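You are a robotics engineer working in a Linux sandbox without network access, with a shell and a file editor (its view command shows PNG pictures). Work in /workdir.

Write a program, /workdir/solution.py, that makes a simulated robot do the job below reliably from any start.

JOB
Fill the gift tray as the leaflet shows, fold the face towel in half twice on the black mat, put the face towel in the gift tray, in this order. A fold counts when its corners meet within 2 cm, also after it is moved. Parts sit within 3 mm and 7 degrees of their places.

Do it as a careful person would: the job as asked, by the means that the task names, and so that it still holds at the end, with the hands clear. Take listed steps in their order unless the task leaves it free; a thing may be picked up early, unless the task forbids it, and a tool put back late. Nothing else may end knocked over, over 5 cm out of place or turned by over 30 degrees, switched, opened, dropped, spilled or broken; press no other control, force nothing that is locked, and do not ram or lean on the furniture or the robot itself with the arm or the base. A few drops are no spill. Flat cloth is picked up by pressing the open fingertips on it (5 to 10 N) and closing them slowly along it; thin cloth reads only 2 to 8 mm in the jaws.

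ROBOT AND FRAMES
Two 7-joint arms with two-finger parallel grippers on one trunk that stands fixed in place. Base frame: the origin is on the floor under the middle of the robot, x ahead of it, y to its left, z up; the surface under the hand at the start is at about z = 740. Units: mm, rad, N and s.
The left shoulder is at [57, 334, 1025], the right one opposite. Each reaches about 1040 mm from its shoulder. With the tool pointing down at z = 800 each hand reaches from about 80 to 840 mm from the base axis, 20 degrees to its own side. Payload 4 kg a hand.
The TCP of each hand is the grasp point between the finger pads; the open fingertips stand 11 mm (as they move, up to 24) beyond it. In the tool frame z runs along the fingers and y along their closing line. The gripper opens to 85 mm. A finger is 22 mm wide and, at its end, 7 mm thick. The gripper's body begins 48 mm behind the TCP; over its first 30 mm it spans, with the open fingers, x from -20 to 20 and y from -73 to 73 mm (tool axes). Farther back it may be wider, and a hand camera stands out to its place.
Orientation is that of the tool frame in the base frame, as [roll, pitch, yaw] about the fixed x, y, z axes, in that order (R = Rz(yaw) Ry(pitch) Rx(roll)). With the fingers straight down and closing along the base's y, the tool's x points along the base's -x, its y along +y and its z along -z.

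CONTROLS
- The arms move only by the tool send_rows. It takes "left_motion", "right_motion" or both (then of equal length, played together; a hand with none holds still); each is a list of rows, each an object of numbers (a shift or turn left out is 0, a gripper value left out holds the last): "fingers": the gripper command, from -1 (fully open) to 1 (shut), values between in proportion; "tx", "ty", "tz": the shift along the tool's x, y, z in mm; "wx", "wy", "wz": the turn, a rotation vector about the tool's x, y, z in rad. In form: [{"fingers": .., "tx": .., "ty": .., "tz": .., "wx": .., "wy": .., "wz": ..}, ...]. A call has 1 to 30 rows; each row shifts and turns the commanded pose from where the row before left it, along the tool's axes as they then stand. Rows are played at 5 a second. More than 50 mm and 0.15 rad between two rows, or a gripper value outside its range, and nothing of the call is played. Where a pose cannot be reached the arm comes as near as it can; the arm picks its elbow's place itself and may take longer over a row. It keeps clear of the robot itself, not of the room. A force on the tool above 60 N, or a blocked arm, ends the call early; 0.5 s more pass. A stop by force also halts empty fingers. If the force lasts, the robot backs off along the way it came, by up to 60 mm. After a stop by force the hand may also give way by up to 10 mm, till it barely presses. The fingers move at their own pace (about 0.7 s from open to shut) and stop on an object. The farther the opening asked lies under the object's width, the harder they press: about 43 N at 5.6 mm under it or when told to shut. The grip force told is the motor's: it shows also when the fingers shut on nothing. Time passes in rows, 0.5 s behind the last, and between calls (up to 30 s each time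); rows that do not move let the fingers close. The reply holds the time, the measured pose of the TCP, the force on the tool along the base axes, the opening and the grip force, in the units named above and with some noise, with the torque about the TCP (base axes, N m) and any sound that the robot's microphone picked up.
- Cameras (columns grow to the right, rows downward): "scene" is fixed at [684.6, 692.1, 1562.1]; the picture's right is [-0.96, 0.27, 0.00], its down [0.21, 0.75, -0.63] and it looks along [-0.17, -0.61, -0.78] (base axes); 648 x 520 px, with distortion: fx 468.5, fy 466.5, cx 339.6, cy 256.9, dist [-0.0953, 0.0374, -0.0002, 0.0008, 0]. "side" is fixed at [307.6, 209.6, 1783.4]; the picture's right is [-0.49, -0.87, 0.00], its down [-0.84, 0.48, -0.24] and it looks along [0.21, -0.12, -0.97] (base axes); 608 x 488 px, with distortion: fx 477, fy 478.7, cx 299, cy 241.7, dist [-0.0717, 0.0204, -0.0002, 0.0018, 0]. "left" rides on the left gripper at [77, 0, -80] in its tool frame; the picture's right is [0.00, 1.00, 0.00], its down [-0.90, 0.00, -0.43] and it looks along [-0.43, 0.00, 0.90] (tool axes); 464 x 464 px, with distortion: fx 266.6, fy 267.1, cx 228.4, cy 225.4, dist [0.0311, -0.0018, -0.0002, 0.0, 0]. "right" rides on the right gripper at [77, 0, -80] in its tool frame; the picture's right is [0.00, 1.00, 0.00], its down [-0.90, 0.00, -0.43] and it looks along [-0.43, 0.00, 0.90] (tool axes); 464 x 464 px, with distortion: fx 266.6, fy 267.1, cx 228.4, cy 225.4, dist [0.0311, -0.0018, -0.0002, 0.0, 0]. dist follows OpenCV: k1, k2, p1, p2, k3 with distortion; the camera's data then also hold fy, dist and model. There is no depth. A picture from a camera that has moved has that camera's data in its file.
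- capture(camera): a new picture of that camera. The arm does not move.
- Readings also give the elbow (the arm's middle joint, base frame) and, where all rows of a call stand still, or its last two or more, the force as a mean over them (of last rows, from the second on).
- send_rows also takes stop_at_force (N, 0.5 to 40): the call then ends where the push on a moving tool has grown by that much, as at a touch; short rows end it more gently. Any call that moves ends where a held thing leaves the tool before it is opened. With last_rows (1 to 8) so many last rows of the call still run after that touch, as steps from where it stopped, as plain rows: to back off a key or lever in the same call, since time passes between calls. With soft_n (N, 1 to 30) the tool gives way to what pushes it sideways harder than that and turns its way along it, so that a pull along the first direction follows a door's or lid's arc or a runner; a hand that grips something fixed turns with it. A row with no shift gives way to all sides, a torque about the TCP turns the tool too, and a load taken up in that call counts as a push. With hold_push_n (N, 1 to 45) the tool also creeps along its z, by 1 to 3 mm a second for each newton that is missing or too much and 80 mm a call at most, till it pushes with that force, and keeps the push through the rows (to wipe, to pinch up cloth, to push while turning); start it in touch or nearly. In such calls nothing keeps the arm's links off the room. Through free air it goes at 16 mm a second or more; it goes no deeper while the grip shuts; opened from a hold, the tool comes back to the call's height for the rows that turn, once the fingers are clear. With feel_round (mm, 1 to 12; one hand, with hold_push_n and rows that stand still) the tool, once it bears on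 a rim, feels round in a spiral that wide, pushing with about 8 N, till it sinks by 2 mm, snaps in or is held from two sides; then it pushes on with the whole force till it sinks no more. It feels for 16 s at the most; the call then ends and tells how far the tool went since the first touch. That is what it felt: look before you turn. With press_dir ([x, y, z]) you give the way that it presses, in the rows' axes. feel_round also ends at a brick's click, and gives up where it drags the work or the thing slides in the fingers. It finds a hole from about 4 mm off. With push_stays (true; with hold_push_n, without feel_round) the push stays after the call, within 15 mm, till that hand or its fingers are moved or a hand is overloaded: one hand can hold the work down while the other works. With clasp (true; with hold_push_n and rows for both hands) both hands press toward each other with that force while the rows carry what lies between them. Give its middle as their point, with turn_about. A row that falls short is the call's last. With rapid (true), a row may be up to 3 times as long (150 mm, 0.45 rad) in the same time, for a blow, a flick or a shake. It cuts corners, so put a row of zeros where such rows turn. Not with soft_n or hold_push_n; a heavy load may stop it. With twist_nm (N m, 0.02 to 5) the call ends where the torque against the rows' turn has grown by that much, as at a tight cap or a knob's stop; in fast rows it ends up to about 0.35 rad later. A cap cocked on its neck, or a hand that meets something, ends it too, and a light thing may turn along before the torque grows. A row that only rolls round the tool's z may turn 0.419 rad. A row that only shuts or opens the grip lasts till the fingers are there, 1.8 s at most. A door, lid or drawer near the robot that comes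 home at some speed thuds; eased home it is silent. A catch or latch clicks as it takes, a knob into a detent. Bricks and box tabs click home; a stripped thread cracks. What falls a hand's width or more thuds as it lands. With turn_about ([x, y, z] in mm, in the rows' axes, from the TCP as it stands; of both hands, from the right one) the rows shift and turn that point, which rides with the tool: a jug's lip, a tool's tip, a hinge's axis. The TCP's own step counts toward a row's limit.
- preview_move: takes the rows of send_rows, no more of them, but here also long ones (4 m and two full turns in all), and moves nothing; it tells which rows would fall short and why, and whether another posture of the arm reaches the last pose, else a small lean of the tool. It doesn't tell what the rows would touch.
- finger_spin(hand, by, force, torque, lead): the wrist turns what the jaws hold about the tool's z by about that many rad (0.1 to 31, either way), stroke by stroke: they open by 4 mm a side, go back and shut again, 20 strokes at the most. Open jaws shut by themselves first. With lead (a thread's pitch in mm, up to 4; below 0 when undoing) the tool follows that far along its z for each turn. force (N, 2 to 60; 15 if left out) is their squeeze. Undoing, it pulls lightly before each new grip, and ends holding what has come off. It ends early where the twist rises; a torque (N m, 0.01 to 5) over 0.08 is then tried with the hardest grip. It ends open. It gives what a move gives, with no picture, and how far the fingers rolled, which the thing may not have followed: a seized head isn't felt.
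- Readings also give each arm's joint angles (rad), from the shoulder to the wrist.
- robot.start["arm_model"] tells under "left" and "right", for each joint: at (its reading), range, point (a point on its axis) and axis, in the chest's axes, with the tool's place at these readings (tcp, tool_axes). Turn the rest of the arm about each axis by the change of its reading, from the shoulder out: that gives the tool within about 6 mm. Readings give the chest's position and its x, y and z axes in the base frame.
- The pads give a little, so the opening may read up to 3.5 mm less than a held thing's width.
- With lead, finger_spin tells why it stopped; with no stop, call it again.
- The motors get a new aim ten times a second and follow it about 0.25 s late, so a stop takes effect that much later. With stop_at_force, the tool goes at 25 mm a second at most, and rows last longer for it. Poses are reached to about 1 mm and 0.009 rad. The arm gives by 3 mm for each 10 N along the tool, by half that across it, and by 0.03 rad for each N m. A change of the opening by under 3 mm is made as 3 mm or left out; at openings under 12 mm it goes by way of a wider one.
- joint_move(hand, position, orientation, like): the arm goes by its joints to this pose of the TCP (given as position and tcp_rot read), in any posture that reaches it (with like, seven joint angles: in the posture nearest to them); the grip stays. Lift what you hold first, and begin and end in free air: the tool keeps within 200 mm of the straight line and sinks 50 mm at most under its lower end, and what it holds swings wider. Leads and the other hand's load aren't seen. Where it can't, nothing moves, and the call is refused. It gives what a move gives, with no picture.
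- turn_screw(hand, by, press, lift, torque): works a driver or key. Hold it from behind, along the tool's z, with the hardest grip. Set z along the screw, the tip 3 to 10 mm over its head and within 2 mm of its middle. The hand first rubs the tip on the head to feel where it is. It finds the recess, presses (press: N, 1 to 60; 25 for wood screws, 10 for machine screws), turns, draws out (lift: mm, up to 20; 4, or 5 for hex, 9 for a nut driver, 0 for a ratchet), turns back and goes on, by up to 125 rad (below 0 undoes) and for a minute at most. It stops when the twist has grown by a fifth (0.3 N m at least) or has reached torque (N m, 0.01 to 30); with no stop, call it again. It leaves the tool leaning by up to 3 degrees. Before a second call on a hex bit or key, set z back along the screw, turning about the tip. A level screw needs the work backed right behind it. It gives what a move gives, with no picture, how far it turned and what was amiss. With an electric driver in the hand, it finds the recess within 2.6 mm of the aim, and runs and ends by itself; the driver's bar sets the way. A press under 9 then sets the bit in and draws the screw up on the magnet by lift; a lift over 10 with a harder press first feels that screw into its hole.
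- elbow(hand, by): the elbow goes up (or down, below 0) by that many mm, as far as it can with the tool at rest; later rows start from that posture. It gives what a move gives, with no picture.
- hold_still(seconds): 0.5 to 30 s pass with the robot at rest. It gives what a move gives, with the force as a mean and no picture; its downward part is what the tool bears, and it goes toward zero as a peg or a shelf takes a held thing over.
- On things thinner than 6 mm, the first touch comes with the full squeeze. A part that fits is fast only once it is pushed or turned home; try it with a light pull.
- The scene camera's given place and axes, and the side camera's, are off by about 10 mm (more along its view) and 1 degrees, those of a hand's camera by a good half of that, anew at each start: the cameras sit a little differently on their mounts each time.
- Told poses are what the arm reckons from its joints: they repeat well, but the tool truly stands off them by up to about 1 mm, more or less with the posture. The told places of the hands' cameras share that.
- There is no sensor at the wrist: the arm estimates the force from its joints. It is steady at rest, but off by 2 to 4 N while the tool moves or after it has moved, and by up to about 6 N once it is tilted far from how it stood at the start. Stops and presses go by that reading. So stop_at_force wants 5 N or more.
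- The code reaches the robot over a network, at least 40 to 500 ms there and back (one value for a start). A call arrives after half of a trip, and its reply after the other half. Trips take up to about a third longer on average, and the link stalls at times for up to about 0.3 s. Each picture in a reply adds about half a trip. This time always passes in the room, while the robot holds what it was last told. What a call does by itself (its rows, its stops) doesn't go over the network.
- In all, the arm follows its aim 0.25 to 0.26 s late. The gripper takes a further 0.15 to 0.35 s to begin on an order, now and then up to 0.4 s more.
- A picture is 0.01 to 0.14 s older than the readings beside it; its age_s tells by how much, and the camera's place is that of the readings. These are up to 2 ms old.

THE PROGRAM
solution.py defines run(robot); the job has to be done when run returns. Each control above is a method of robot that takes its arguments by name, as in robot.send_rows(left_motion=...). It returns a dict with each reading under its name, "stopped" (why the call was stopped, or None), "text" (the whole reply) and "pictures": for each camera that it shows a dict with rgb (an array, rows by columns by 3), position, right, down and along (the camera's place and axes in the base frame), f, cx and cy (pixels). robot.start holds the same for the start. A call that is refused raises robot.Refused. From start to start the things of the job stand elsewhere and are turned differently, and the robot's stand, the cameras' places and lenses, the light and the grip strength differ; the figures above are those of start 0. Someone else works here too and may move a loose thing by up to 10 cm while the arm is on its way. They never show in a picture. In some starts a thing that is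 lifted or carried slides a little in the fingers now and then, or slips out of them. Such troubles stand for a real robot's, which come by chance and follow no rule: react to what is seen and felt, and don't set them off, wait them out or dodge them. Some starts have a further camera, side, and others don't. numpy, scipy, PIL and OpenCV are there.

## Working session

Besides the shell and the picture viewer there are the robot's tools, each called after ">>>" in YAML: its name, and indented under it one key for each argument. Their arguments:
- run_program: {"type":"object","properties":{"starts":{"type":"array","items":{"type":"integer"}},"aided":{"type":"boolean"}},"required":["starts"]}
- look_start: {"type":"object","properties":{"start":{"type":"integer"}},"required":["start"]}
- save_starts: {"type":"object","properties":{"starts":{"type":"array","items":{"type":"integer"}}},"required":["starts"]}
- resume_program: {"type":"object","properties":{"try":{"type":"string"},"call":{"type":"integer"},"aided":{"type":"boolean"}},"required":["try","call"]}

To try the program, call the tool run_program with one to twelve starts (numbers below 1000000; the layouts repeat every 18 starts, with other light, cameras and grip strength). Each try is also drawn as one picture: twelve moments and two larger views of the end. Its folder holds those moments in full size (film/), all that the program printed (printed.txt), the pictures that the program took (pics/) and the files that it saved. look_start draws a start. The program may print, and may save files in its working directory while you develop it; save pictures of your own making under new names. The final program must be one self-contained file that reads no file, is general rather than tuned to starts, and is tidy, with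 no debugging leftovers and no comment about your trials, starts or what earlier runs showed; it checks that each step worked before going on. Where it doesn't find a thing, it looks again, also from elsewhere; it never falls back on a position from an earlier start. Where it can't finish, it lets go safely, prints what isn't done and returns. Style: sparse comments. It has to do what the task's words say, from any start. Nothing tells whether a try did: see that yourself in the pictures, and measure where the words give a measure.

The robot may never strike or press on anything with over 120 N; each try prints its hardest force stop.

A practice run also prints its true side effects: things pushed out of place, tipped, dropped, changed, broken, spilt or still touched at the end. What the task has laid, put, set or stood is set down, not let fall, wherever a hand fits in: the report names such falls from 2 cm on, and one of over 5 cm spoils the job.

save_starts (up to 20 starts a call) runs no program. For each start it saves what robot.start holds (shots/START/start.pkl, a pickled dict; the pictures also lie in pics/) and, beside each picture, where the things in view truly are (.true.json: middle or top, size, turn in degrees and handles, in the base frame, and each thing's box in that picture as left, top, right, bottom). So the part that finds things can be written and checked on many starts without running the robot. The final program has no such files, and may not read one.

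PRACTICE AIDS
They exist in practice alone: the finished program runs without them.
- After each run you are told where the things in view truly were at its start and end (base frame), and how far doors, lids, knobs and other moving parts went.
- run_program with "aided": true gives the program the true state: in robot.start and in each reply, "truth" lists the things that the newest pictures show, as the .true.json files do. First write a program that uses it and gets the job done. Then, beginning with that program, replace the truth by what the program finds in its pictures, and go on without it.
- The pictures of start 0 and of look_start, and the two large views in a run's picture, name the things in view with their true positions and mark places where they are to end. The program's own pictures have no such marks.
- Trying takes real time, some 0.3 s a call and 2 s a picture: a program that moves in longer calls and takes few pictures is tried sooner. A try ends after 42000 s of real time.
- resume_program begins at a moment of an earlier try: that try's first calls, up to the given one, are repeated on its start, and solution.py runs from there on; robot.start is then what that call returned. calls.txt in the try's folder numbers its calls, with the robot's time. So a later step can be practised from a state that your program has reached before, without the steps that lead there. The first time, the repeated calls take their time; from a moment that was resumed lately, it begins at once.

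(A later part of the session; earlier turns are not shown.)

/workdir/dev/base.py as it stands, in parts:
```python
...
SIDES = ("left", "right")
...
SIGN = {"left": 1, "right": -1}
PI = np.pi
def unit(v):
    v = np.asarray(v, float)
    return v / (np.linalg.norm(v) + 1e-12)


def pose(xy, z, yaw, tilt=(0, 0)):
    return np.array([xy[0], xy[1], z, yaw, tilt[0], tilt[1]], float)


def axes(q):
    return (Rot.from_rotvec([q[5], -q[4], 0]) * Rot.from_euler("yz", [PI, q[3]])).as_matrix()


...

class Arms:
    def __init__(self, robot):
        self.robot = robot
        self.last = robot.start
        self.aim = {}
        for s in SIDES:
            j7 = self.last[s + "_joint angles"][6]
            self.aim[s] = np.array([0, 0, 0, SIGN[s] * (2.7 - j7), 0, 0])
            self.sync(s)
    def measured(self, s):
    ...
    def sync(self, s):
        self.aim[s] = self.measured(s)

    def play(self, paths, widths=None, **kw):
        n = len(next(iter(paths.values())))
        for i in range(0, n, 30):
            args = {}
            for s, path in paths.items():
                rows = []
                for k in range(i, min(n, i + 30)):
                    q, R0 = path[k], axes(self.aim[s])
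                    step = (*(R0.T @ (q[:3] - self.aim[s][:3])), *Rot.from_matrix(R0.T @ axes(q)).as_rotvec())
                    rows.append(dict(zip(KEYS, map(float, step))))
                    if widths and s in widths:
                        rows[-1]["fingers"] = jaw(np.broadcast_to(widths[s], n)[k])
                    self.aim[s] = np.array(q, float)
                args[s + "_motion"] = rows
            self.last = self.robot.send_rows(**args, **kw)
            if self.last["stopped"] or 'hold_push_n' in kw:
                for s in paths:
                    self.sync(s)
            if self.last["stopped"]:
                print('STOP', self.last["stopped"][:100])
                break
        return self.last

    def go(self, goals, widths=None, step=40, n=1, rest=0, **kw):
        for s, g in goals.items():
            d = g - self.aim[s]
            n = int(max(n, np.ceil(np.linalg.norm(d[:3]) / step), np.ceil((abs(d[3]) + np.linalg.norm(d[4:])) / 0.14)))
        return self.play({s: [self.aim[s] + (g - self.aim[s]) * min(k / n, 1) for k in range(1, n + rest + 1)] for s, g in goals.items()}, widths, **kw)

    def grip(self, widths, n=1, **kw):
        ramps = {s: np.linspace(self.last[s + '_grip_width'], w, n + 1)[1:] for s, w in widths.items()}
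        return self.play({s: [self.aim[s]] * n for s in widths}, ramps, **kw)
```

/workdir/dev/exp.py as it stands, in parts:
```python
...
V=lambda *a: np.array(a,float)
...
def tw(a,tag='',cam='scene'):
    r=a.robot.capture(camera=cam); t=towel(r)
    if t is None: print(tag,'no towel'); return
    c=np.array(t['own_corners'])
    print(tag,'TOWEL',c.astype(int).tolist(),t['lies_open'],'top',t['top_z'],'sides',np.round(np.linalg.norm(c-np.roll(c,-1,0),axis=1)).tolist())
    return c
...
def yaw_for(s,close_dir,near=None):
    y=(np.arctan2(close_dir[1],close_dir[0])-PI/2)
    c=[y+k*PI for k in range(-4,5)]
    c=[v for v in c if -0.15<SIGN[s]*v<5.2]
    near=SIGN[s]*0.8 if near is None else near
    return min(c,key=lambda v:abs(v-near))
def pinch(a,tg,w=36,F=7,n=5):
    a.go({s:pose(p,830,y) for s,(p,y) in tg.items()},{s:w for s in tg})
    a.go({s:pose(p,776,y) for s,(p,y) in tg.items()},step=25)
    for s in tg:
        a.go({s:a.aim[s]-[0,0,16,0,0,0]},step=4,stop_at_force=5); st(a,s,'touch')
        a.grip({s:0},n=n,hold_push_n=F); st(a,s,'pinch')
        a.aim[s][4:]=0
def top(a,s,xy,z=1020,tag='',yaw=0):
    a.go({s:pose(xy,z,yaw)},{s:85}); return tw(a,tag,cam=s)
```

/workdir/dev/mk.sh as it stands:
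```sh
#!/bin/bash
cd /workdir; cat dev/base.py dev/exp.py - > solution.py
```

>>> run_program:
  starts: [4,9]
  aided: true

```text
start 4: the program ran to its end; ended at 57 s after 28 calls; force stops 1, the hardest at 66 N; side effects: none; picture: runs/004_start4/film.png
truly, at the start (base frame, mm): gift tray middle [593.0, -261.0, 755.0], turned 86.0 degrees; face cream jar middle [729.0, 394.0, 762.0], turned -72.0 degrees; serum bottle middle [526.0, 377.0, 784.0], turned -140.0 degrees; wrapped soap middle [459.0, 387.0, 765.0], turned -97.0 degrees; lip balm middle [574.0, 370.0, 773.0], turned 128.0 degrees; roll-on perfume middle [619.0, 383.0, 780.0], turned -17.0 degrees; face towel middle [605.0, 156.0, 762.0], its own corners [[529.0, 155.0, 745.0], [593.0, 57.0, 747.0], [725.0, 237.0, 745.0], [512.0, 150.0, 764.0]], 30% lying open; black mat top [575.0, 130.0, 742.0], turned 90.0 degrees; gift tray top [625.0, -263.0, 745.0], turned -94.0 degrees; saddle hook middle [506.0, 535.0, 771.0], turned -90.0 degrees; saddle hook middle [506.0, 580.0, 771.0], turned -90.0 degrees; lipstick cap middle [440.0, -405.0, 760.0], turned 90.0 degrees; rack post middle [655.0, 555.0, 818.0], turned 90.0 degrees; yellow nail polish middle [506.0, -405.0, 774.0], turned -90.0 degrees; hook holder middle [527.0, 580.0, 760.0], turned -90.0 degrees; blue nail polish middle [572.0, -405.0, 774.0], turned -90.0 degrees
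truly, at the end (base frame, mm): gift tray middle [593.0, -261.0, 755.0], turned 86.0 degrees; face cream jar middle [729.0, 394.0, 762.0], turned -72.0 degrees; serum bottle middle [526.0, 377.0, 784.0], turned -140.0 degrees; wrapped soap middle [459.0, 387.0, 765.0], turned -97.0 degrees; lip balm middle [574.0, 370.0, 773.0], turned 128.0 degrees; roll-on perfume middle [619.0, 383.0, 780.0], turned -17.0 degrees; face towel middle [590.0, 208.0, 756.0], its own corners [[562.0, 111.0, 745.0], [716.0, 120.0, 747.0], [466.0, 312.0, 760.0], [625.0, 319.0, 754.0]], 39% lying open; black mat top [575.0, 130.0, 742.0], turned 90.0 degrees; gift tray top [625.0, -263.0, 745.0], turned -94.0 degrees; lipstick cap middle [440.0, -405.0, 760.0], turned 90.0 degrees; yellow nail polish middle [506.0, -405.0, 774.0], turned -90.0 degrees; blue nail polish middle [572.0, -405.0, 774.0], turned -90.0 degrees; lipstick cap middle [440.0, -470.0, 760.0], turned 90.0 degrees; lipstick cap middle [506.0, -470.0, 760.0], turned 90.0 degrees; beige foundation bottle middle [638.0, -405.0, 776.0], turned -90.0 degrees; teal nail polish middle [572.0, -470.0, 774.0], turned -90.0 degrees
start TOWEL [[529, 155, 745], [593, 57, 747], [725, 237, 745], [512, 150, 764]] 0.3 top 802.0 sides [117.0, 223.0, 231.0, 26.0]
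STOP stopped in row 4 (left hand): the force on the tool changed by as much as was asked; the commanded p
touch t=6.3 left p=[705.0, 223.4, 768.7] rot=[-3.138, 0.004, -2.567] F=[0.4, 0.7, 3.1] w=36.5 gf=0.0 wall=8
pinch t=14.5 left p=[705.6, 221.6, 769.0] rot=[-3.135, -0.002, -2.574] F=[0.0, -0.2, 7.1] w=7.2 gf=4.3 wall=34
hang TOWEL [[558, 105, 745], [679, 17, 747], [605, 24, 1061], [530, -103, 884]] 0.16 top 1069.0 sides [150.0, 323.0, 230.0, 252.0]
 t=19.4 left p=[603.8, -1.5, 1079.5] rot=[3.141, 0.0, -1.796] F=[1.5, 0.1, 0.5] w=6.7 gf=2.9 wall=50
STOP stopped in row 18 (left hand): the force on the tool passed its limit at 66 N (the readings are from
 t=24.3 left p=[701.3, 347.0, 768.6] rot=[-3.081, -0.012, -1.806] F=[-0.8, 2.0, 2.9] w=5.2 gf=15.2 wall=64
 t=26.1 left p=[574.5, 317.7, 787.7] rot=[3.135, 0.007, -1.572] F=[0.4, 1.4, -1.0] w=4.3 gf=27.0 wall=70
laid TOWEL [[560, 112, 745], [707, 37, 745], [572, 342, 772], [501, 215, 745]] 0.44 top 786.0 sides [165.0, 335.0, 148.0, 119.0]
STOP stopped in row 4 (right hand): the force on the tool changed by as much as was asked (hand on the ot
touch t=34.0 right p=[564.7, 143.2, 787.1] rot=[3.117, -0.084, 1.531] F=[1.5, 2.0, 0.5] w=36.0 gf=0.1 wall=95
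pinch t=36.9 right p=[567.0, 144.1, 782.5] rot=[3.114, -0.096, 1.532] F=[-0.2, -1.5, 4.5] w=0.0 gf=20.7 wall=104
diag TOWEL [[563, 117, 745], [716, 90, 745], [674, 307, 967], [696, 289, 782]] 0.29 top 973.0 sides [155.0, 313.0, 187.0, 221.0]
 t=41.5 left p=[677.2, 282.0, 981.6] rot=[3.117, 0.063, -1.557] F=[-0.3, 0.7, -1.3] w=4.3 gf=26.4 wall=121
 t=41.5 right p=[667.3, -46.5, 984.2] rot=[3.119, -0.07, 1.563] F=[-1.7, 0.7, 0.0] w=0.0 gf=21.0 wall=121
diag laid TOWEL [[562, 111, 745], [711, 116, 763], [464, 317, 757], [622, 320, 756]] 0.37 top 808.0 sides [150.0, 319.0, 158.0, 218.0]
 t=45.7 left p=[466.6, 291.8, 771.1] rot=[3.138, 0.057, -1.554] F=[5.7, 0.3, 14.5] w=4.9 gf=27.1 wall=138
 t=45.7 right p=[471.9, -29.0, 766.3] rot=[3.094, -0.075, 1.562] F=[9.8, -2.0, 14.9] w=0.0 gf=21.0 wall=138
top TOWEL [[562, 111, 745], [716, 120, 747], [466, 312, 760], [625, 319, 754]] 0.39 top 799.0 sides [154.0, 315.0, 159.0, 218.0]

start 9: the program ran to its end; ended at 55 s after 28 calls; force stops 0; side effects: none; picture: runs/004_start9/film.png
truly, at the start (base frame, mm): gift tray middle [443.0, -302.0, 755.0], turned 87.0 degrees; face cream jar middle [435.0, 269.0, 762.0], turned 122.0 degrees; serum bottle middle [241.0, 321.0, 784.0], turned -170.0 degrees; wrapped soap middle [234.0, 43.0, 765.0], turned -174.0 degrees; lip balm middle [339.0, 305.0, 773.0], turned -172.0 degrees; roll-on perfume middle [586.0, 323.0, 780.0], turned -89.0 degrees; face towel middle [431.0, 105.0, 762.0], its own corners [[367.0, 90.0, 745.0], [440.0, 3.0, 748.0], [531.0, 211.0, 746.0], [350.0, 79.0, 782.0]], 30% lying open; black mat top [425.0, 30.0, 742.0], turned 90.0 degrees; gift tray top [476.0, -303.0, 745.0], turned -93.0 degrees; rack post middle [505.0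, 455.0, 818.0], turned 90.0 degrees; gift tray leaflet middle [762.0, -69.0, 873.0], turned -86.0 degrees; saddle hook middle [356.0, 435.0, 771.0], turned -90.0 degrees; saddle hook middle [356.0, 480.0, 771.0], turned -90.0 degrees; rack post middle [505.0, 525.0, 818.0], turned 90.0 degrees; beige foundation bottle middle [488.0, -505.0, 776.0], turned -90.0 degrees; cream foundation bottle middle [554.0, -505.0, 776.0], turned -90.0 degrees
truly, at the end (base frame, mm): gift tray middle [443.0, -302.0, 755.0], turned 87.0 degrees; face cream jar middle [433.0, 270.0, 762.0], turned 123.0 degrees; serum bottle middle [241.0, 321.0, 784.0], turned -170.0 degrees; wrapped soap middle [234.0, 43.0, 765.0], turned -174.0 degrees; lip balm middle [339.0, 305.0, 773.0], turned -172.0 degrees; roll-on perfume middle [586.0, 323.0, 780.0], turned -89.0 degrees; face towel middle [367.0, -8.0, 751.0], its own corners [[356.0, -207.0, 782.0], [401.0, -123.0, 753.0], [360.0, 214.0, 769.0], [517.0, 62.0, 755.0]], 54% lying open; black mat top [425.0, 30.0, 742.0], turned 90.0 degrees; gift tray top [476.0, -303.0, 745.0], turned -93.0 degrees; beige foundation bottle middle [488.0, -505.0, 776.0], turned -90.0 degrees; blue nail polish middle [422.0, -505.0, 774.0], turned -90.0 degrees; yellow nail polish middle [356.0, -505.0, 774.0], turned -90.0 degrees; cream foundation bottle middle [554.0, -505.0, 776.0], turned -90.0 degrees; lipstick cap middle [290.0, -505.0, 760.0], turned 90.0 degrees; teal nail polish middle [422.0, -570.0, 774.0], turned -90.0 degrees; green nail polish middle [488.0, -570.0, 774.0], turned -90.0 degrees
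start TOWEL [[367, 90, 745], [440, 3, 748], [531, 211, 746], [350, 79, 782]] 0.3 top 813.0 sides [114.0, 227.0, 227.0, 42.0]
STOP stopped in row 4 (left hand): the force on the tool changed by as much as was asked; the commanded p
touch t=6.1 left p=[514.0, 193.1, 768.0] rot=[-3.14, -0.002, -2.328] F=[-0.6, -0.5, 0.9] w=36.8 gf=0.3 wall=8
pinch t=13.5 left p=[515.4, 192.6, 768.7] rot=[3.14, 0.003, -2.33] F=[-1.8, -0.7, 6.8] w=7.5 gf=3.7 wall=37
hang TOWEL [[418, -108, 745], [511, -166, 793], [429, -123, 1120], [346, -126, 904]] 0.11 top 1120.0 sides [120.0, 340.0, 231.0, 175.0]
 t=18.9 left p=[428.7, -145.1, 1132.9] rot=[-3.14, -0.005, -1.625] F=[-0.9, 0.5, -1.9] w=4.0 gf=22.8 wall=58
 t=23.5 left p=[448.6, 223.6, 773.3] rot=[-3.136, -0.009, -1.623] F=[-0.5, -1.9, 6.0] w=4.0 gf=22.0 wall=75
 t=24.3 left p=[452.4, 239.9, 771.2] rot=[-3.126, -0.019, -1.627] F=[-1.6, -6.7, 20.2] w=4.0 gf=23.0 wall=79
laid TOWEL [[419, -93, 745], [505, -77, 748], [455, 263, 758], [380, 120, 745]] 0.43 top 768.0 sides [88.0, 344.0, 162.0, 217.0]
STOP stopped in row 3 (right hand): the force on the tool changed by as much as was asked; the commanded 
touch t=31.6 right p=[421.8, -68.9, 772.5] rot=[3.142, 0.0, 1.475] F=[-0.8, -1.6, 3.6] w=36.5 gf=0.1 wall=124
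pinch t=34.8 right p=[422.5, -67.5, 773.1] rot=[3.134, -0.002, 1.471] F=[-0.7, -0.5, 6.9] w=8.8 gf=6.8 wall=144
diag TOWEL [[565, -193, 937], [540, -119, 912], [549, 229, 971], [547, 65, 780]] 0.17 top 986.0 sides [82.0, 353.0, 252.0, 303.0]
 t=38.9 left p=[547.9, 207.1, 983.9] rot=[-3.126, -0.021, -1.628] F=[-1.7, -2.9, -0.8] w=3.5 gf=22.1 wall=167
 t=38.9 right p=[524.1, -130.2, 998.0] rot=[-3.14, -0.002, 1.564] F=[1.1, 2.3, 1.0] w=8.5 gf=6.2 wall=167
diag laid TOWEL [[350, -205, 781], [381, -118, 755], [356, 232, 757], [517, 60, 755]] 0.51 top 781.0 sides [96.0, 351.0, 236.0, 314.0]
 t=43.0 left p=[353.0, 212.5, 769.1] rot=[-3.087, -0.032, -1.628] F=[8.4, -3.9, 29.3] w=4.0 gf=23.1 wall=187
 t=43.0 right p=[318.5, -128.2, 777.1] rot=[3.129, -0.011, 1.573] F=[6.2, 2.7, 11.0] w=8.8 gf=7.3 wall=187
top TOWEL [[356, -207, 782], [401, -123, 753], [360, 214, 769], [517, 62, 755]] 0.54 top 782.0 sides [100.0, 340.0, 219.0, 315.0]
```

```bash
cd /workdir; ls runs; python3 dev/sheet.py 004 4 400; cp view/a.png view/b.png;  python3 dev/sheet.py 005 4 400; python3 -c "
import cv2,numpy as np
cv2.imwrite('view/a.png',np.vstack([cv2.imread('view/b.png'),cv2.imread('view/a.png')]))"
```

```text
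002_start4
003_start4
004_start4
004_start9
/workdir/runs/004_start9 6Traceback (most recent call last):
  File "/workdir/dev/sheet.py", line 4, in <module>
    if not os.path.isdir(run): run=sorted(glob.glob(f'/workdir/runs/{run}*'))[-1]
                                   ~~~~~~~~~~~~~~~~~~~~~~~~~~~~~~~~~~~~~~~~~~^^^^
IndexError: list index out of range
```

View /workdir/view/a.png

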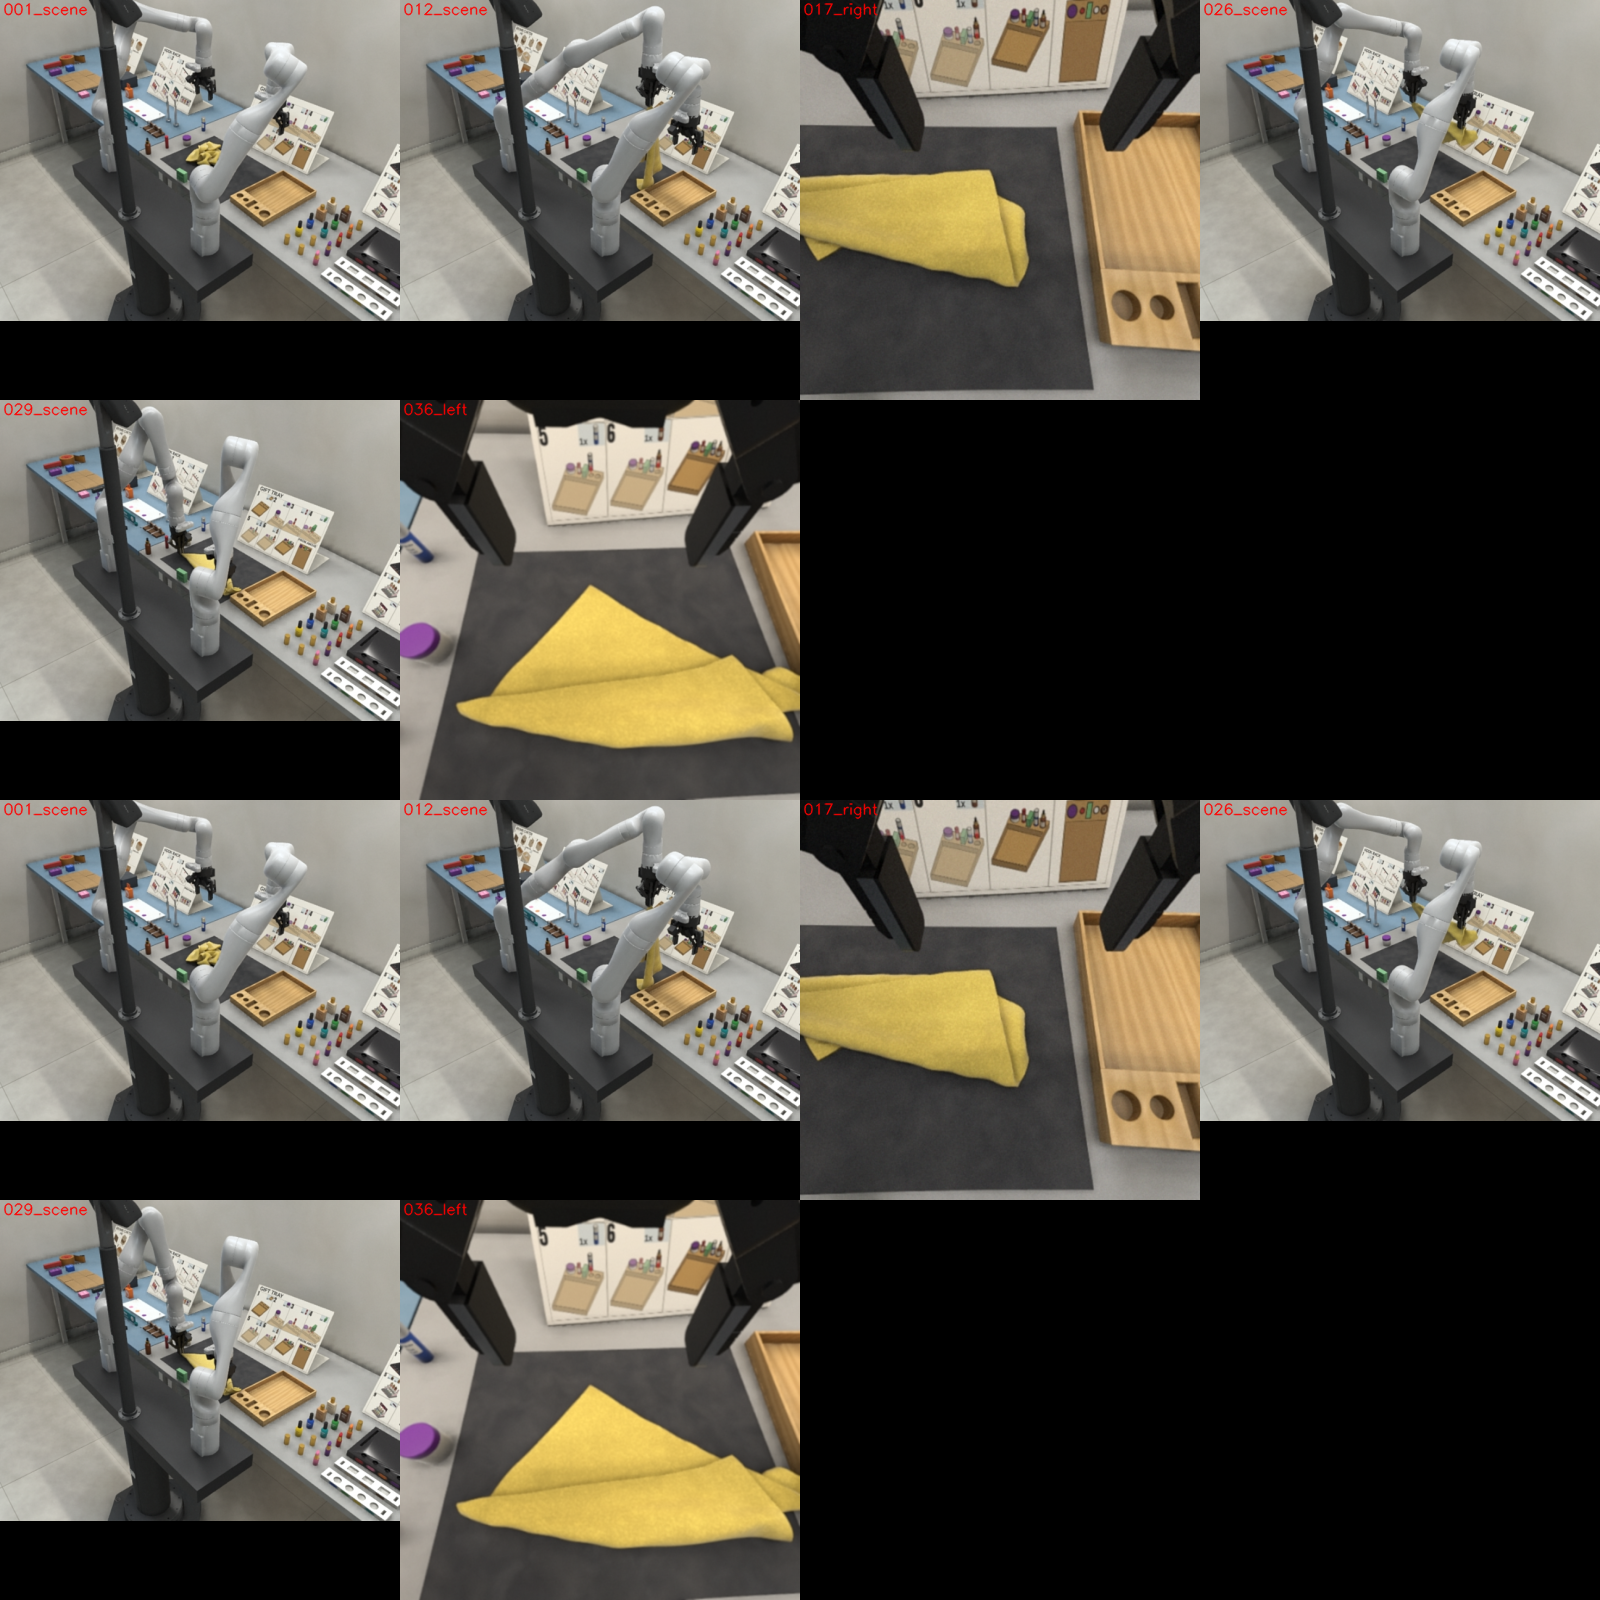

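```bash
cd /workdir && cat > dev/vis.py <<'E'


class View:
    """One picture with its camera."""

    def __init__(self, pic):
        self.rgb = np.ascontiguousarray(pic["rgb"])
        self.eye = np.array(pic["position"], float)
        self.R = np.array([pic["right"], pic["down"], pic["along"]], float)
        self.K = np.array([[pic["f"], 0, pic["cx"]], [0, pic.get("fy", pic["f"]), pic["cy"]], [0, 0, 1.0]])
        self.dist = np.array(pic.get("dist", [0.0] * 5), float)

    def project(self, pts):
        c = (np.asarray(pts, float) - self.eye) @ self.R.T
        x, y = np.moveaxis(np.clip(c[..., :2] / np.maximum(c[..., 2:], 1e-3), -1.6, 1.6), -1, 0)
        k1, k2, p1, p2, k3 = self.dist
        r2 = x * x + y * y
        g = 1 + r2 * (k1 + r2 * (k2 + r2 * k3))
        u = x * g + 2 * p1 * x * y + p2 * (r2 + 2 * x * x)
        v = y * g + p1 * (r2 + 2 * y * y) + 2 * p2 * x * y
        return np.stack([u * self.K[0, 0] + self.K[0, 2], v * self.K[1, 1] + self.K[1, 2]], -1)

    def rays(self, uv):
        n = cv2.undistortPoints(np.asarray(uv, float).reshape(-1, 1, 2), self.K, self.dist).reshape(-1, 2)
        return np.c_[n, np.ones(len(n))] @ self.R

    def on_plane(self, uv, z):
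        d = self.rays(uv)
        return self.eye + d * ((z - self.eye[2]) / d[:, 2:])
E
cat > dev/t_col.py <<'E'
import pickle,json,glob,sys
exec(open('dev/base.py').read()); exec(open('dev/vis.py').read())
np.set_printoptions(precision=2,suppress=True,linewidth=200)
def truth(s):
    th={}
    for f in glob.glob(f'shots/{s}/pics/*.true.json'):
        for t in json.load(open(f))['things']: th[t['name']+('_top' if 'top' in t else '')]=t
    return th
if __name__=='__main__':
  for s in range(18):
    d=pickle.load(open(f'shots/{s}/start.pkl','rb')); th=truth(s)
    for cam in SIDES:
        v=View(d['pictures'][cam]); out=f'{s} {cam[0]}'
        mat=np.array(th['black mat_top']['top'])
        def col(p,r=4):
            u=v.project(p).astype(int)
            if not(r<=u[0]<460 and r<=u[1]<270): return None
            return np.median(v.rgb[u[1]-r:u[1]+r+1,u[0]-r:u[0]+r+1].reshape(-1,3),0)
        def hsv(c): 
            h=cv2.cvtColor((c/255).astype(np.float32)[None,None],cv2.COLOR_RGB2HSV)[0,0]; return f'{h[0]:.0f}/{h[1]:.2f}/{h[2]:.2f}'
        for n,p in (('tab',mat+[-195,-100,-2]),('mat',mat+[-150,0,0]),('towel',th['face towel']['centre']),('tray',th['gift tray_top']['top']),('jar',np.array(th['face cream jar']['centre'])+[0,0,22]),('soap',th['wrapped soap']['centre']),('balm',np.array(th['lip balm']['centre'])+[0,0,25]),('ser',np.array(th['serum bottle']['centre'])-[0,0,-8]),('roll',np.array(th['roll-on perfume']['centre'])-[0,0,30])):
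            c=col(p,2 if n in('balm','ser','roll') else 4)
            if c is not None: out+=f' {n}:{hsv(c)}'
        print(out)
E
python3 dev/t_col.py
```

```text
0 l tab:60/0.01/0.71 mat:240/0.01/0.29 soap:127/0.27/0.84 balm:355/0.38/0.84
0 r tab:340/0.02/0.62 mat:270/0.03/0.25 towel:44/0.47/0.83 tray:35/0.40/0.88
1 l balm:356/0.49/0.53
1 r tab:27/0.08/0.88 mat:12/0.06/0.35 towel:57/0.44/1.00 tray:46/0.36/1.00
2 l mat:26/0.09/0.31 towel:45/0.63/0.86 soap:111/0.26/0.89 ser:31/0.88/0.36
2 r tray:34/0.43/0.98 ser:21/0.63/0.71
3 l tab:40/0.05/0.51 mat:0/0.02/0.19 towel:47/0.58/0.66 jar:285/0.56/0.49 soap:120/0.25/0.58 balm:358/0.69/0.65
3 r tab:34/0.08/0.75 mat:30/0.05/0.29 towel:44/0.62/0.82 tray:34/0.45/0.98
4 l tab:200/0.03/0.83 mat:220/0.07/0.33 towel:47/0.53/0.85 soap:127/0.29/0.65 balm:339/0.52/0.64 ser:26/0.63/0.55 roll:240/0.01/0.66
4 r tab:18/0.06/0.61 mat:330/0.04/0.21 towel:43/0.61/0.60 tray:33/0.46/0.76
5 l jar:291/0.50/0.59
5 r tab:188/0.07/0.80 mat:207/0.11/0.33 tray:45/0.33/0.93
6 l tab:33/0.07/1.00 mat:10/0.06/0.39 towel:42/0.62/0.91 jar:289/0.51/0.83 soap:90/0.19/0.75 balm:1/0.45/0.97 ser:23/0.72/0.69 roll:240/0.14/0.67
6 r towel:44/0.45/0.83 tray:36/0.43/0.98
7 l mat:27/0.13/0.33 towel:50/0.53/0.99 soap:103/0.29/0.87 ser:31/0.71/0.58 roll:240/0.15/0.48
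7 r mat:24/0.08/0.24 towel:43/0.54/0.75 tray:34/0.48/0.82
8 l towel:51/0.50/0.99 jar:286/0.33/0.97 soap:114/0.26/0.92 balm:22/0.06/1.00 ser:29/0.74/0.45
8 r tray:33/0.42/0.69
9 l towel:43/0.61/0.77 jar:302/0.18/0.82 roll:266/0.05/0.51
9 r tray:34/0.43/0.78
10 l tab:51/0.07/0.71 mat:60/0.04/0.28 towel:48/0.58/0.92 jar:284/0.23/0.81 soap:119/0.25/0.79 balm:358/0.71/0.86
10 r tray:33/0.43/0.88
11 l mat:180/0.02/0.25 towel:46/0.58/0.68 soap:125/0.25/0.73 balm:357/0.54/0.80 ser:35/0.66/0.42
11 r tab:28/0.12/0.62 mat:10/0.10/0.23 tray:32/0.50/0.84
12 l towel:47/0.50/0.88 jar:280/0.33/0.81 soap:125/0.26/0.90
12 r mat:40/0.05/0.22 towel:45/0.61/0.54 tray:34/0.43/0.69
13 l
13 r tab:50/0.03/0.75 tray:37/0.40/0.96
14 l soap:113/0.28/0.47
14 r tray:35/0.44/0.82
15 l
15 r tab:41/0.09/0.69 mat:30/0.06/0.26 tray:34/0.46/0.80
16 l tab:180/0.02/0.59 mat:210/0.06/0.25 towel:49/0.52/0.65 jar:277/0.58/0.61 soap:136/0.29/0.77 ser:38/0.66/0.41
16 r tab:80/0.02/0.70 mat:200/0.04/0.28 tray:37/0.36/1.00
17 l mat:240/0.03/0.25 towel:47/0.57/0.78 jar:279/0.58/0.61 balm:355/0.37/0.82 ser:41/0.67/0.31 roll:60/0.01/0.93
17 r tab:195/0.02/0.69 mat:210/0.06/0.25 towel:49/0.49/0.73 tray:37/0.38/0.89
```

```bash
cd /workdir && python3 - <<'E'
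import cv2,numpy as np
ims=[cv2.resize(cv2.rotate(cv2.imread(f'/workdir/shots/{s}/pics/000_left.png'),cv2.ROTATE_180),(320,320),interpolation=cv2.INTER_AREA) for s in range(18)]
cv2.imwrite('view/a.png',np.vstack([np.hstack(ims[6*i:6*i+6]) for i in range(3)]))
E
```

```text
(no output)
```

View /workdir/view/a.png

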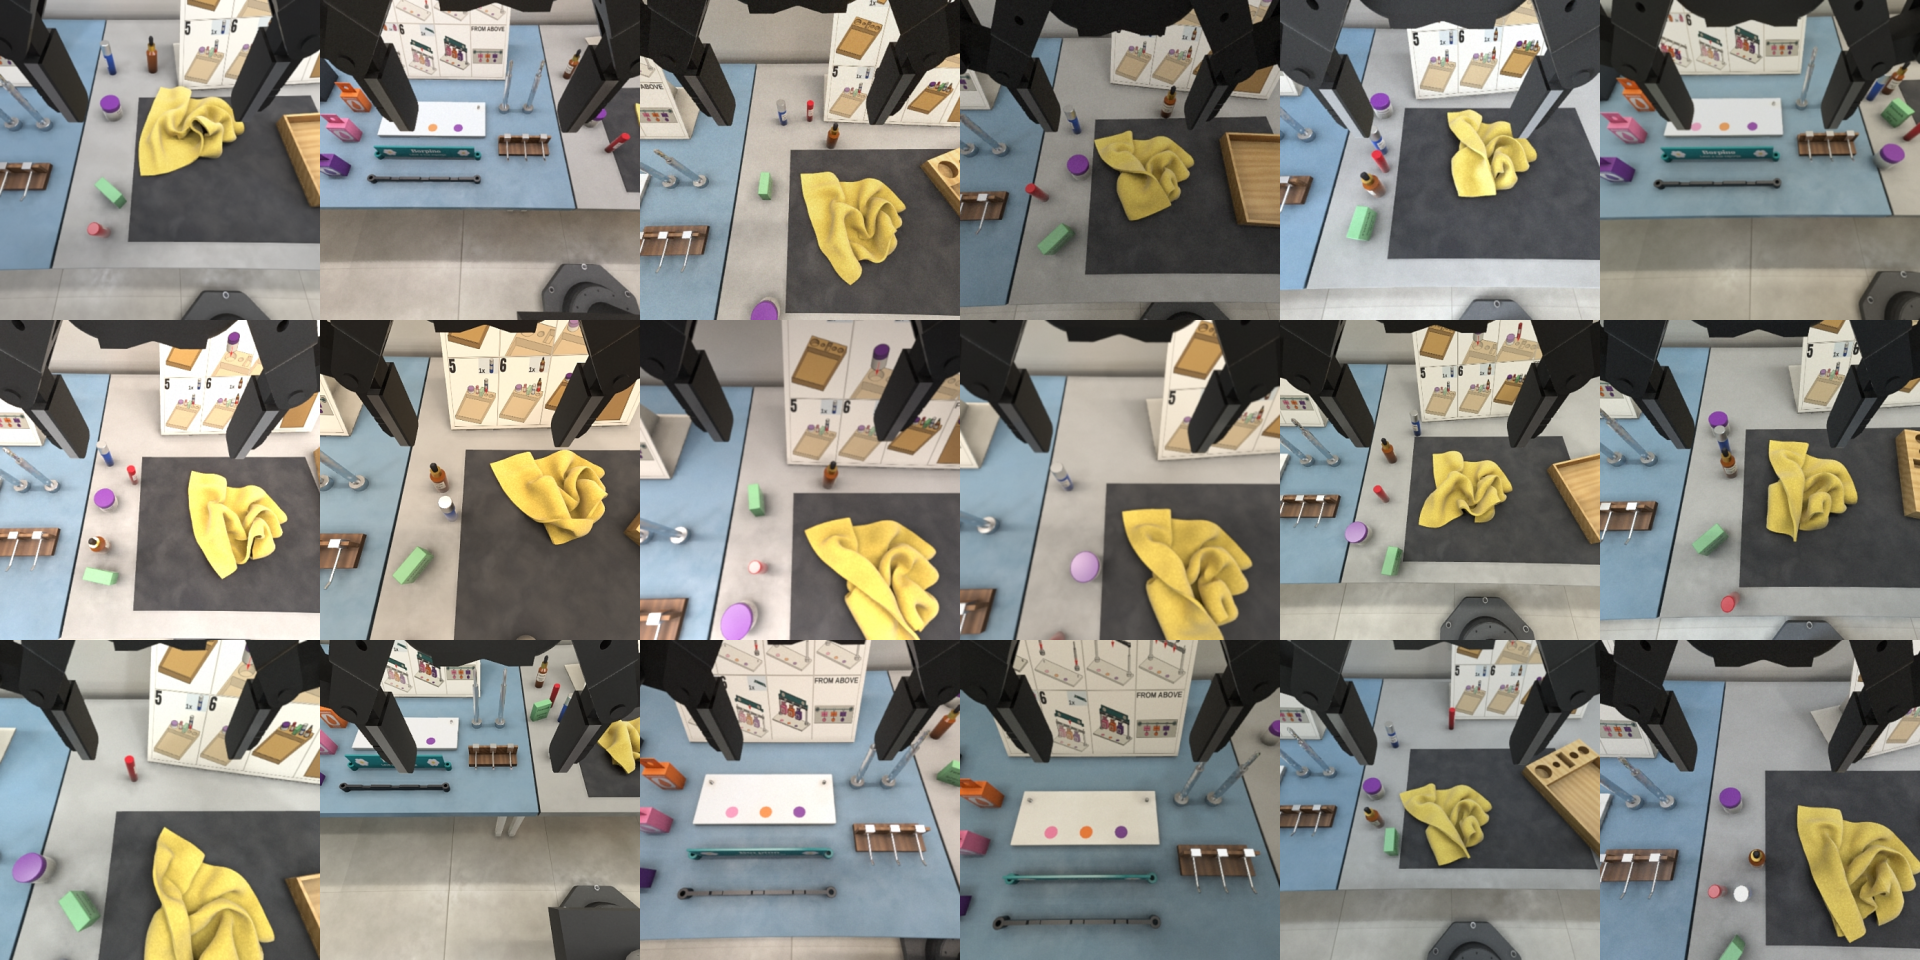

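```bash
cd /workdir && python3 - <<'E'
s=open('dev/base.py').read()
s=s.replace('''class Arms:''','''def wrist_reach(s, q):
    return np.linalg.norm(q[:3] - 309.5 * axes(q)[:, 2] - [60, 330 * SIGN[s], 1025])


def reachable(s, q):
    q = np.array(q, float)
    out = unit(q[:2] - [60, 330 * SIGN[s]])
    for _ in range(40):
        if wrist_reach(s, q) < 705:
            break
        q[4:] += 0.02 * out
    return q


class Arms:''')
s=s.replace('''            if self.last["stopped"] or 'hold_push_n' in kw:
                for s in paths:
                    self.sync(s)
            if self.last["stopped"]:
                print('STOP', self.last["stopped"][:100])
                break
''','''            extra = [l[:230] for l in self.last['text'].split('\\n') if not l.startswith(('t:','left_','right_','chest','left joints','right joints','stopped in'))]
            if extra: print('TEXT',self.last['t'],extra)
            short = [s for s in paths if np.linalg.norm(self.measured(s)[:3] - self.aim[s][:3]) > 8]
            if short and not self.last['stopped']: print('SHORT',[(s,self.measured(s).round(2),self.aim[s].round(2)) for s in short])
            if self.last["stopped"] or short or 'hold_push_n' in kw:
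                for s in paths:
                    self.sync(s)
            if self.last["stopped"] or short:
                if self.last['stopped'] and 'as was asked' not in self.last['stopped']: print('STOP', self.last["stopped"][:150])
                break
''')
s=s.replace('''        return self.play({s: [self.aim[s] + (g - self.aim[s]) * min(k / n, 1) for''','''        return self.play({s: [reachable(s, self.aim[s] + (g - self.aim[s]) * min(k / n, 1)) for''')
s=s.replace('''        for s, g in goals.items():
            d = g - self.aim[s]''','''        goals = {s: reachable(s, g) for s, g in goals.items()}
        for s, g in goals.items():
            d = g - self.aim[s]''').replace('/ 0.14)','/ 0.12)')
open('dev/base.py','w').write(s)
E
sed -i 's#dev/base.py dev/exp.py#dev/base.py dev/vis.py dev/exp.py#' dev/mk.sh
cat >> dev/exp.py <<'E'
def outline(a,s,z=747):
    v=View(a.robot.capture(camera=s)['pictures'][s])
    hsv=cv2.cvtColor(cv2.GaussianBlur(v.rgb,(0,0),0.7).astype(np.float32)/255,cv2.COLOR_RGB2HSV)
    m=((hsv[...,0]>40)&(hsv[...,0]<70)&(hsv[...,1]>0.28)&(hsv[...,2]>0.3)).astype(np.uint8)
    m=cv2.morphologyEx(m,cv2.MORPH_OPEN,np.ones((2,2)))
    c=max(cv2.findContours(m,cv2.RETR_EXTERNAL,cv2.CHAIN_APPROX_NONE)[0],key=cv2.contourArea)[:,0]
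    return v.on_plane(c,z)[:,:2]
def corner_dir(P,i,r=35):
    near=P[np.linalg.norm(P-P[i],axis=1)<r]
    return unit(near.mean(0)-P[i])
def perp(u): return V(-u[1],u[0])
def status(a,tag):
    print(tag,a.last['t'],[(s,np.round(a.measured(s)[:3]).tolist(),a.last[s+'_grip_width'],a.last[s+'_grip_force'],a.last[s+'_ft_force']) for s in SIDES])
E
dev/mk.sh <<'E'
def run(robot):
    a = Arms(robot)
    c = tw(a,'start')
    mat=[t for t in robot.start['truth'] if t['name']=='black mat'][0]['top']; mx,my=mat[:2]
    u=unit((c.mean(0)-c[2])[:2])
    a.go({'right':pose((400,my-500),1050,0)})
    pinch(a,{'left':(c[2,:2]+u*22,yaw_for('left',perp(u)))},n=3)
    a.go({'left':a.aim['left']+[0,0,60,0,0,0]},{'left':0},step=20); status(a,'lift')
    a.go({'left':pose((mx-30,my-190),1185,PI/2)},step=35,rest=3); tw(a,'hang'); status(a,'hang')
    a.go({'left':pose((mx-30,my+190),800,PI/2)},step=30)
    a.go({'left':pose((mx-30,my+205),790,PI/2)},step=30)
    a.go({'right':pose((mx-70,my-130),930,0)})
    P=outline(a,'right'); c=tw(a,'laid')
    i=np.argmax(np.linalg.norm(P-a.aim['left'][:2],axis=1)); u=corner_dir(P,i); print('tail',P[i],u,np.linalg.norm(P[i]-a.aim['left'][:2]))
    pinch(a,{'right':(P[i]+u*20,yaw_for('right',perp(u)))},n=3)
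    a.go({'right':a.aim['right']+[0,0,30,0,0,0]},{'right':0},step=20)
    h=min(165,np.linalg.norm(a.aim['left'][:2]-a.aim['right'][:2])/2)
    a.go({'left':pose((mx+80,my+h),1000,PI/2),'right':pose((mx+80,my-h),1000,-PI/2)},step=25,rest=3); tw(a,'diag'); status(a,'diag'); robot.capture(camera='side')
    a.go({'left':pose((mx+80,my+h),950,PI/2),'right':pose((mx+80,my-h),950,-PI/2)},step=25)
    a.go({'left':pose((mx-120,my+h),780,PI/2),'right':pose((mx-120,my-h),780,-PI/2)},step=25); status(a,'laid')
    a.grip({'left':40,'right':40},n=2)
    a.go({s:a.aim[s]+[0,0,60,0,0,0] for s in SIDES})
    a.go({'right':pose((450,my-350),1000,0)})
    c=top(a,'left',(mx-60,my),990,'top')
E
cat > dev/sheet.py <<'E'
import sys,glob,cv2,numpy as np,os
# sheet.py RUNGLOB cols size [patterns...]
runs=sorted(sum([glob.glob(f'/workdir/runs/{r}*') for r in sys.argv[1].split(',')],[]))
cols=int(sys.argv[2]); size=int(sys.argv[3]); pats=sys.argv[4:] or ['*']
fs=[]
for run in runs:
  for p in pats:
    if p.startswith('@'): fs+=sorted(glob.glob(f'{run}/{p[1:]}'))
    elif p.startswith('~'):
        a,b,c=p[1:].split(':'); fs+=[f for f in sorted(glob.glob(f'{run}/pics/*{c}.png'))][int(a) if a else None:int(b) if b else None]
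    elif ':' in p:
        a,b,*c=p.split(':'); fs+=[f for f in sorted(glob.glob(f'{run}/pics/*{c[0] if c else ""}.png')) if int(a)<=int(os.path.basename(f).split('_')[0])<=int(b)]
    else: fs+=[f for f in sorted(glob.glob(f'{run}/pics/{p}.png')) if not os.path.basename(f).startswith('000')]
ims=[]
for f in fs:
    im=cv2.imread(f)
    if f.endswith(('_left.png','_right.png')): im=cv2.rotate(im,cv2.ROTATE_180)
    k=size/max(im.shape[:2]); im=cv2.resize(im,None,fx=k,fy=k,interpolation=cv2.INTER_AREA if k<1 else cv2.INTER_CUBIC)
    o=np.zeros((size,size,3),np.uint8); o[:im.shape[0],:im.shape[1]]=im[:size,:size]
    cv2.putText(o,'s'+f.split('_start')[1].split('/')[0]+' '+os.path.basename(f)[:-4],(3,14),0,0.5,(0,0,255),1,cv2.LINE_AA); ims.append(o)
while len(ims)%cols: ims.append(np.zeros_like(ims[0]))
cv2.imwrite('/workdir/view/a.png',np.vstack([np.hstack(ims[i:i+cols]) for i in range(0,len(ims),cols)]))
print(len(runs),'runs',len(fs),'pictures')
E
```

```text
(no output)
```

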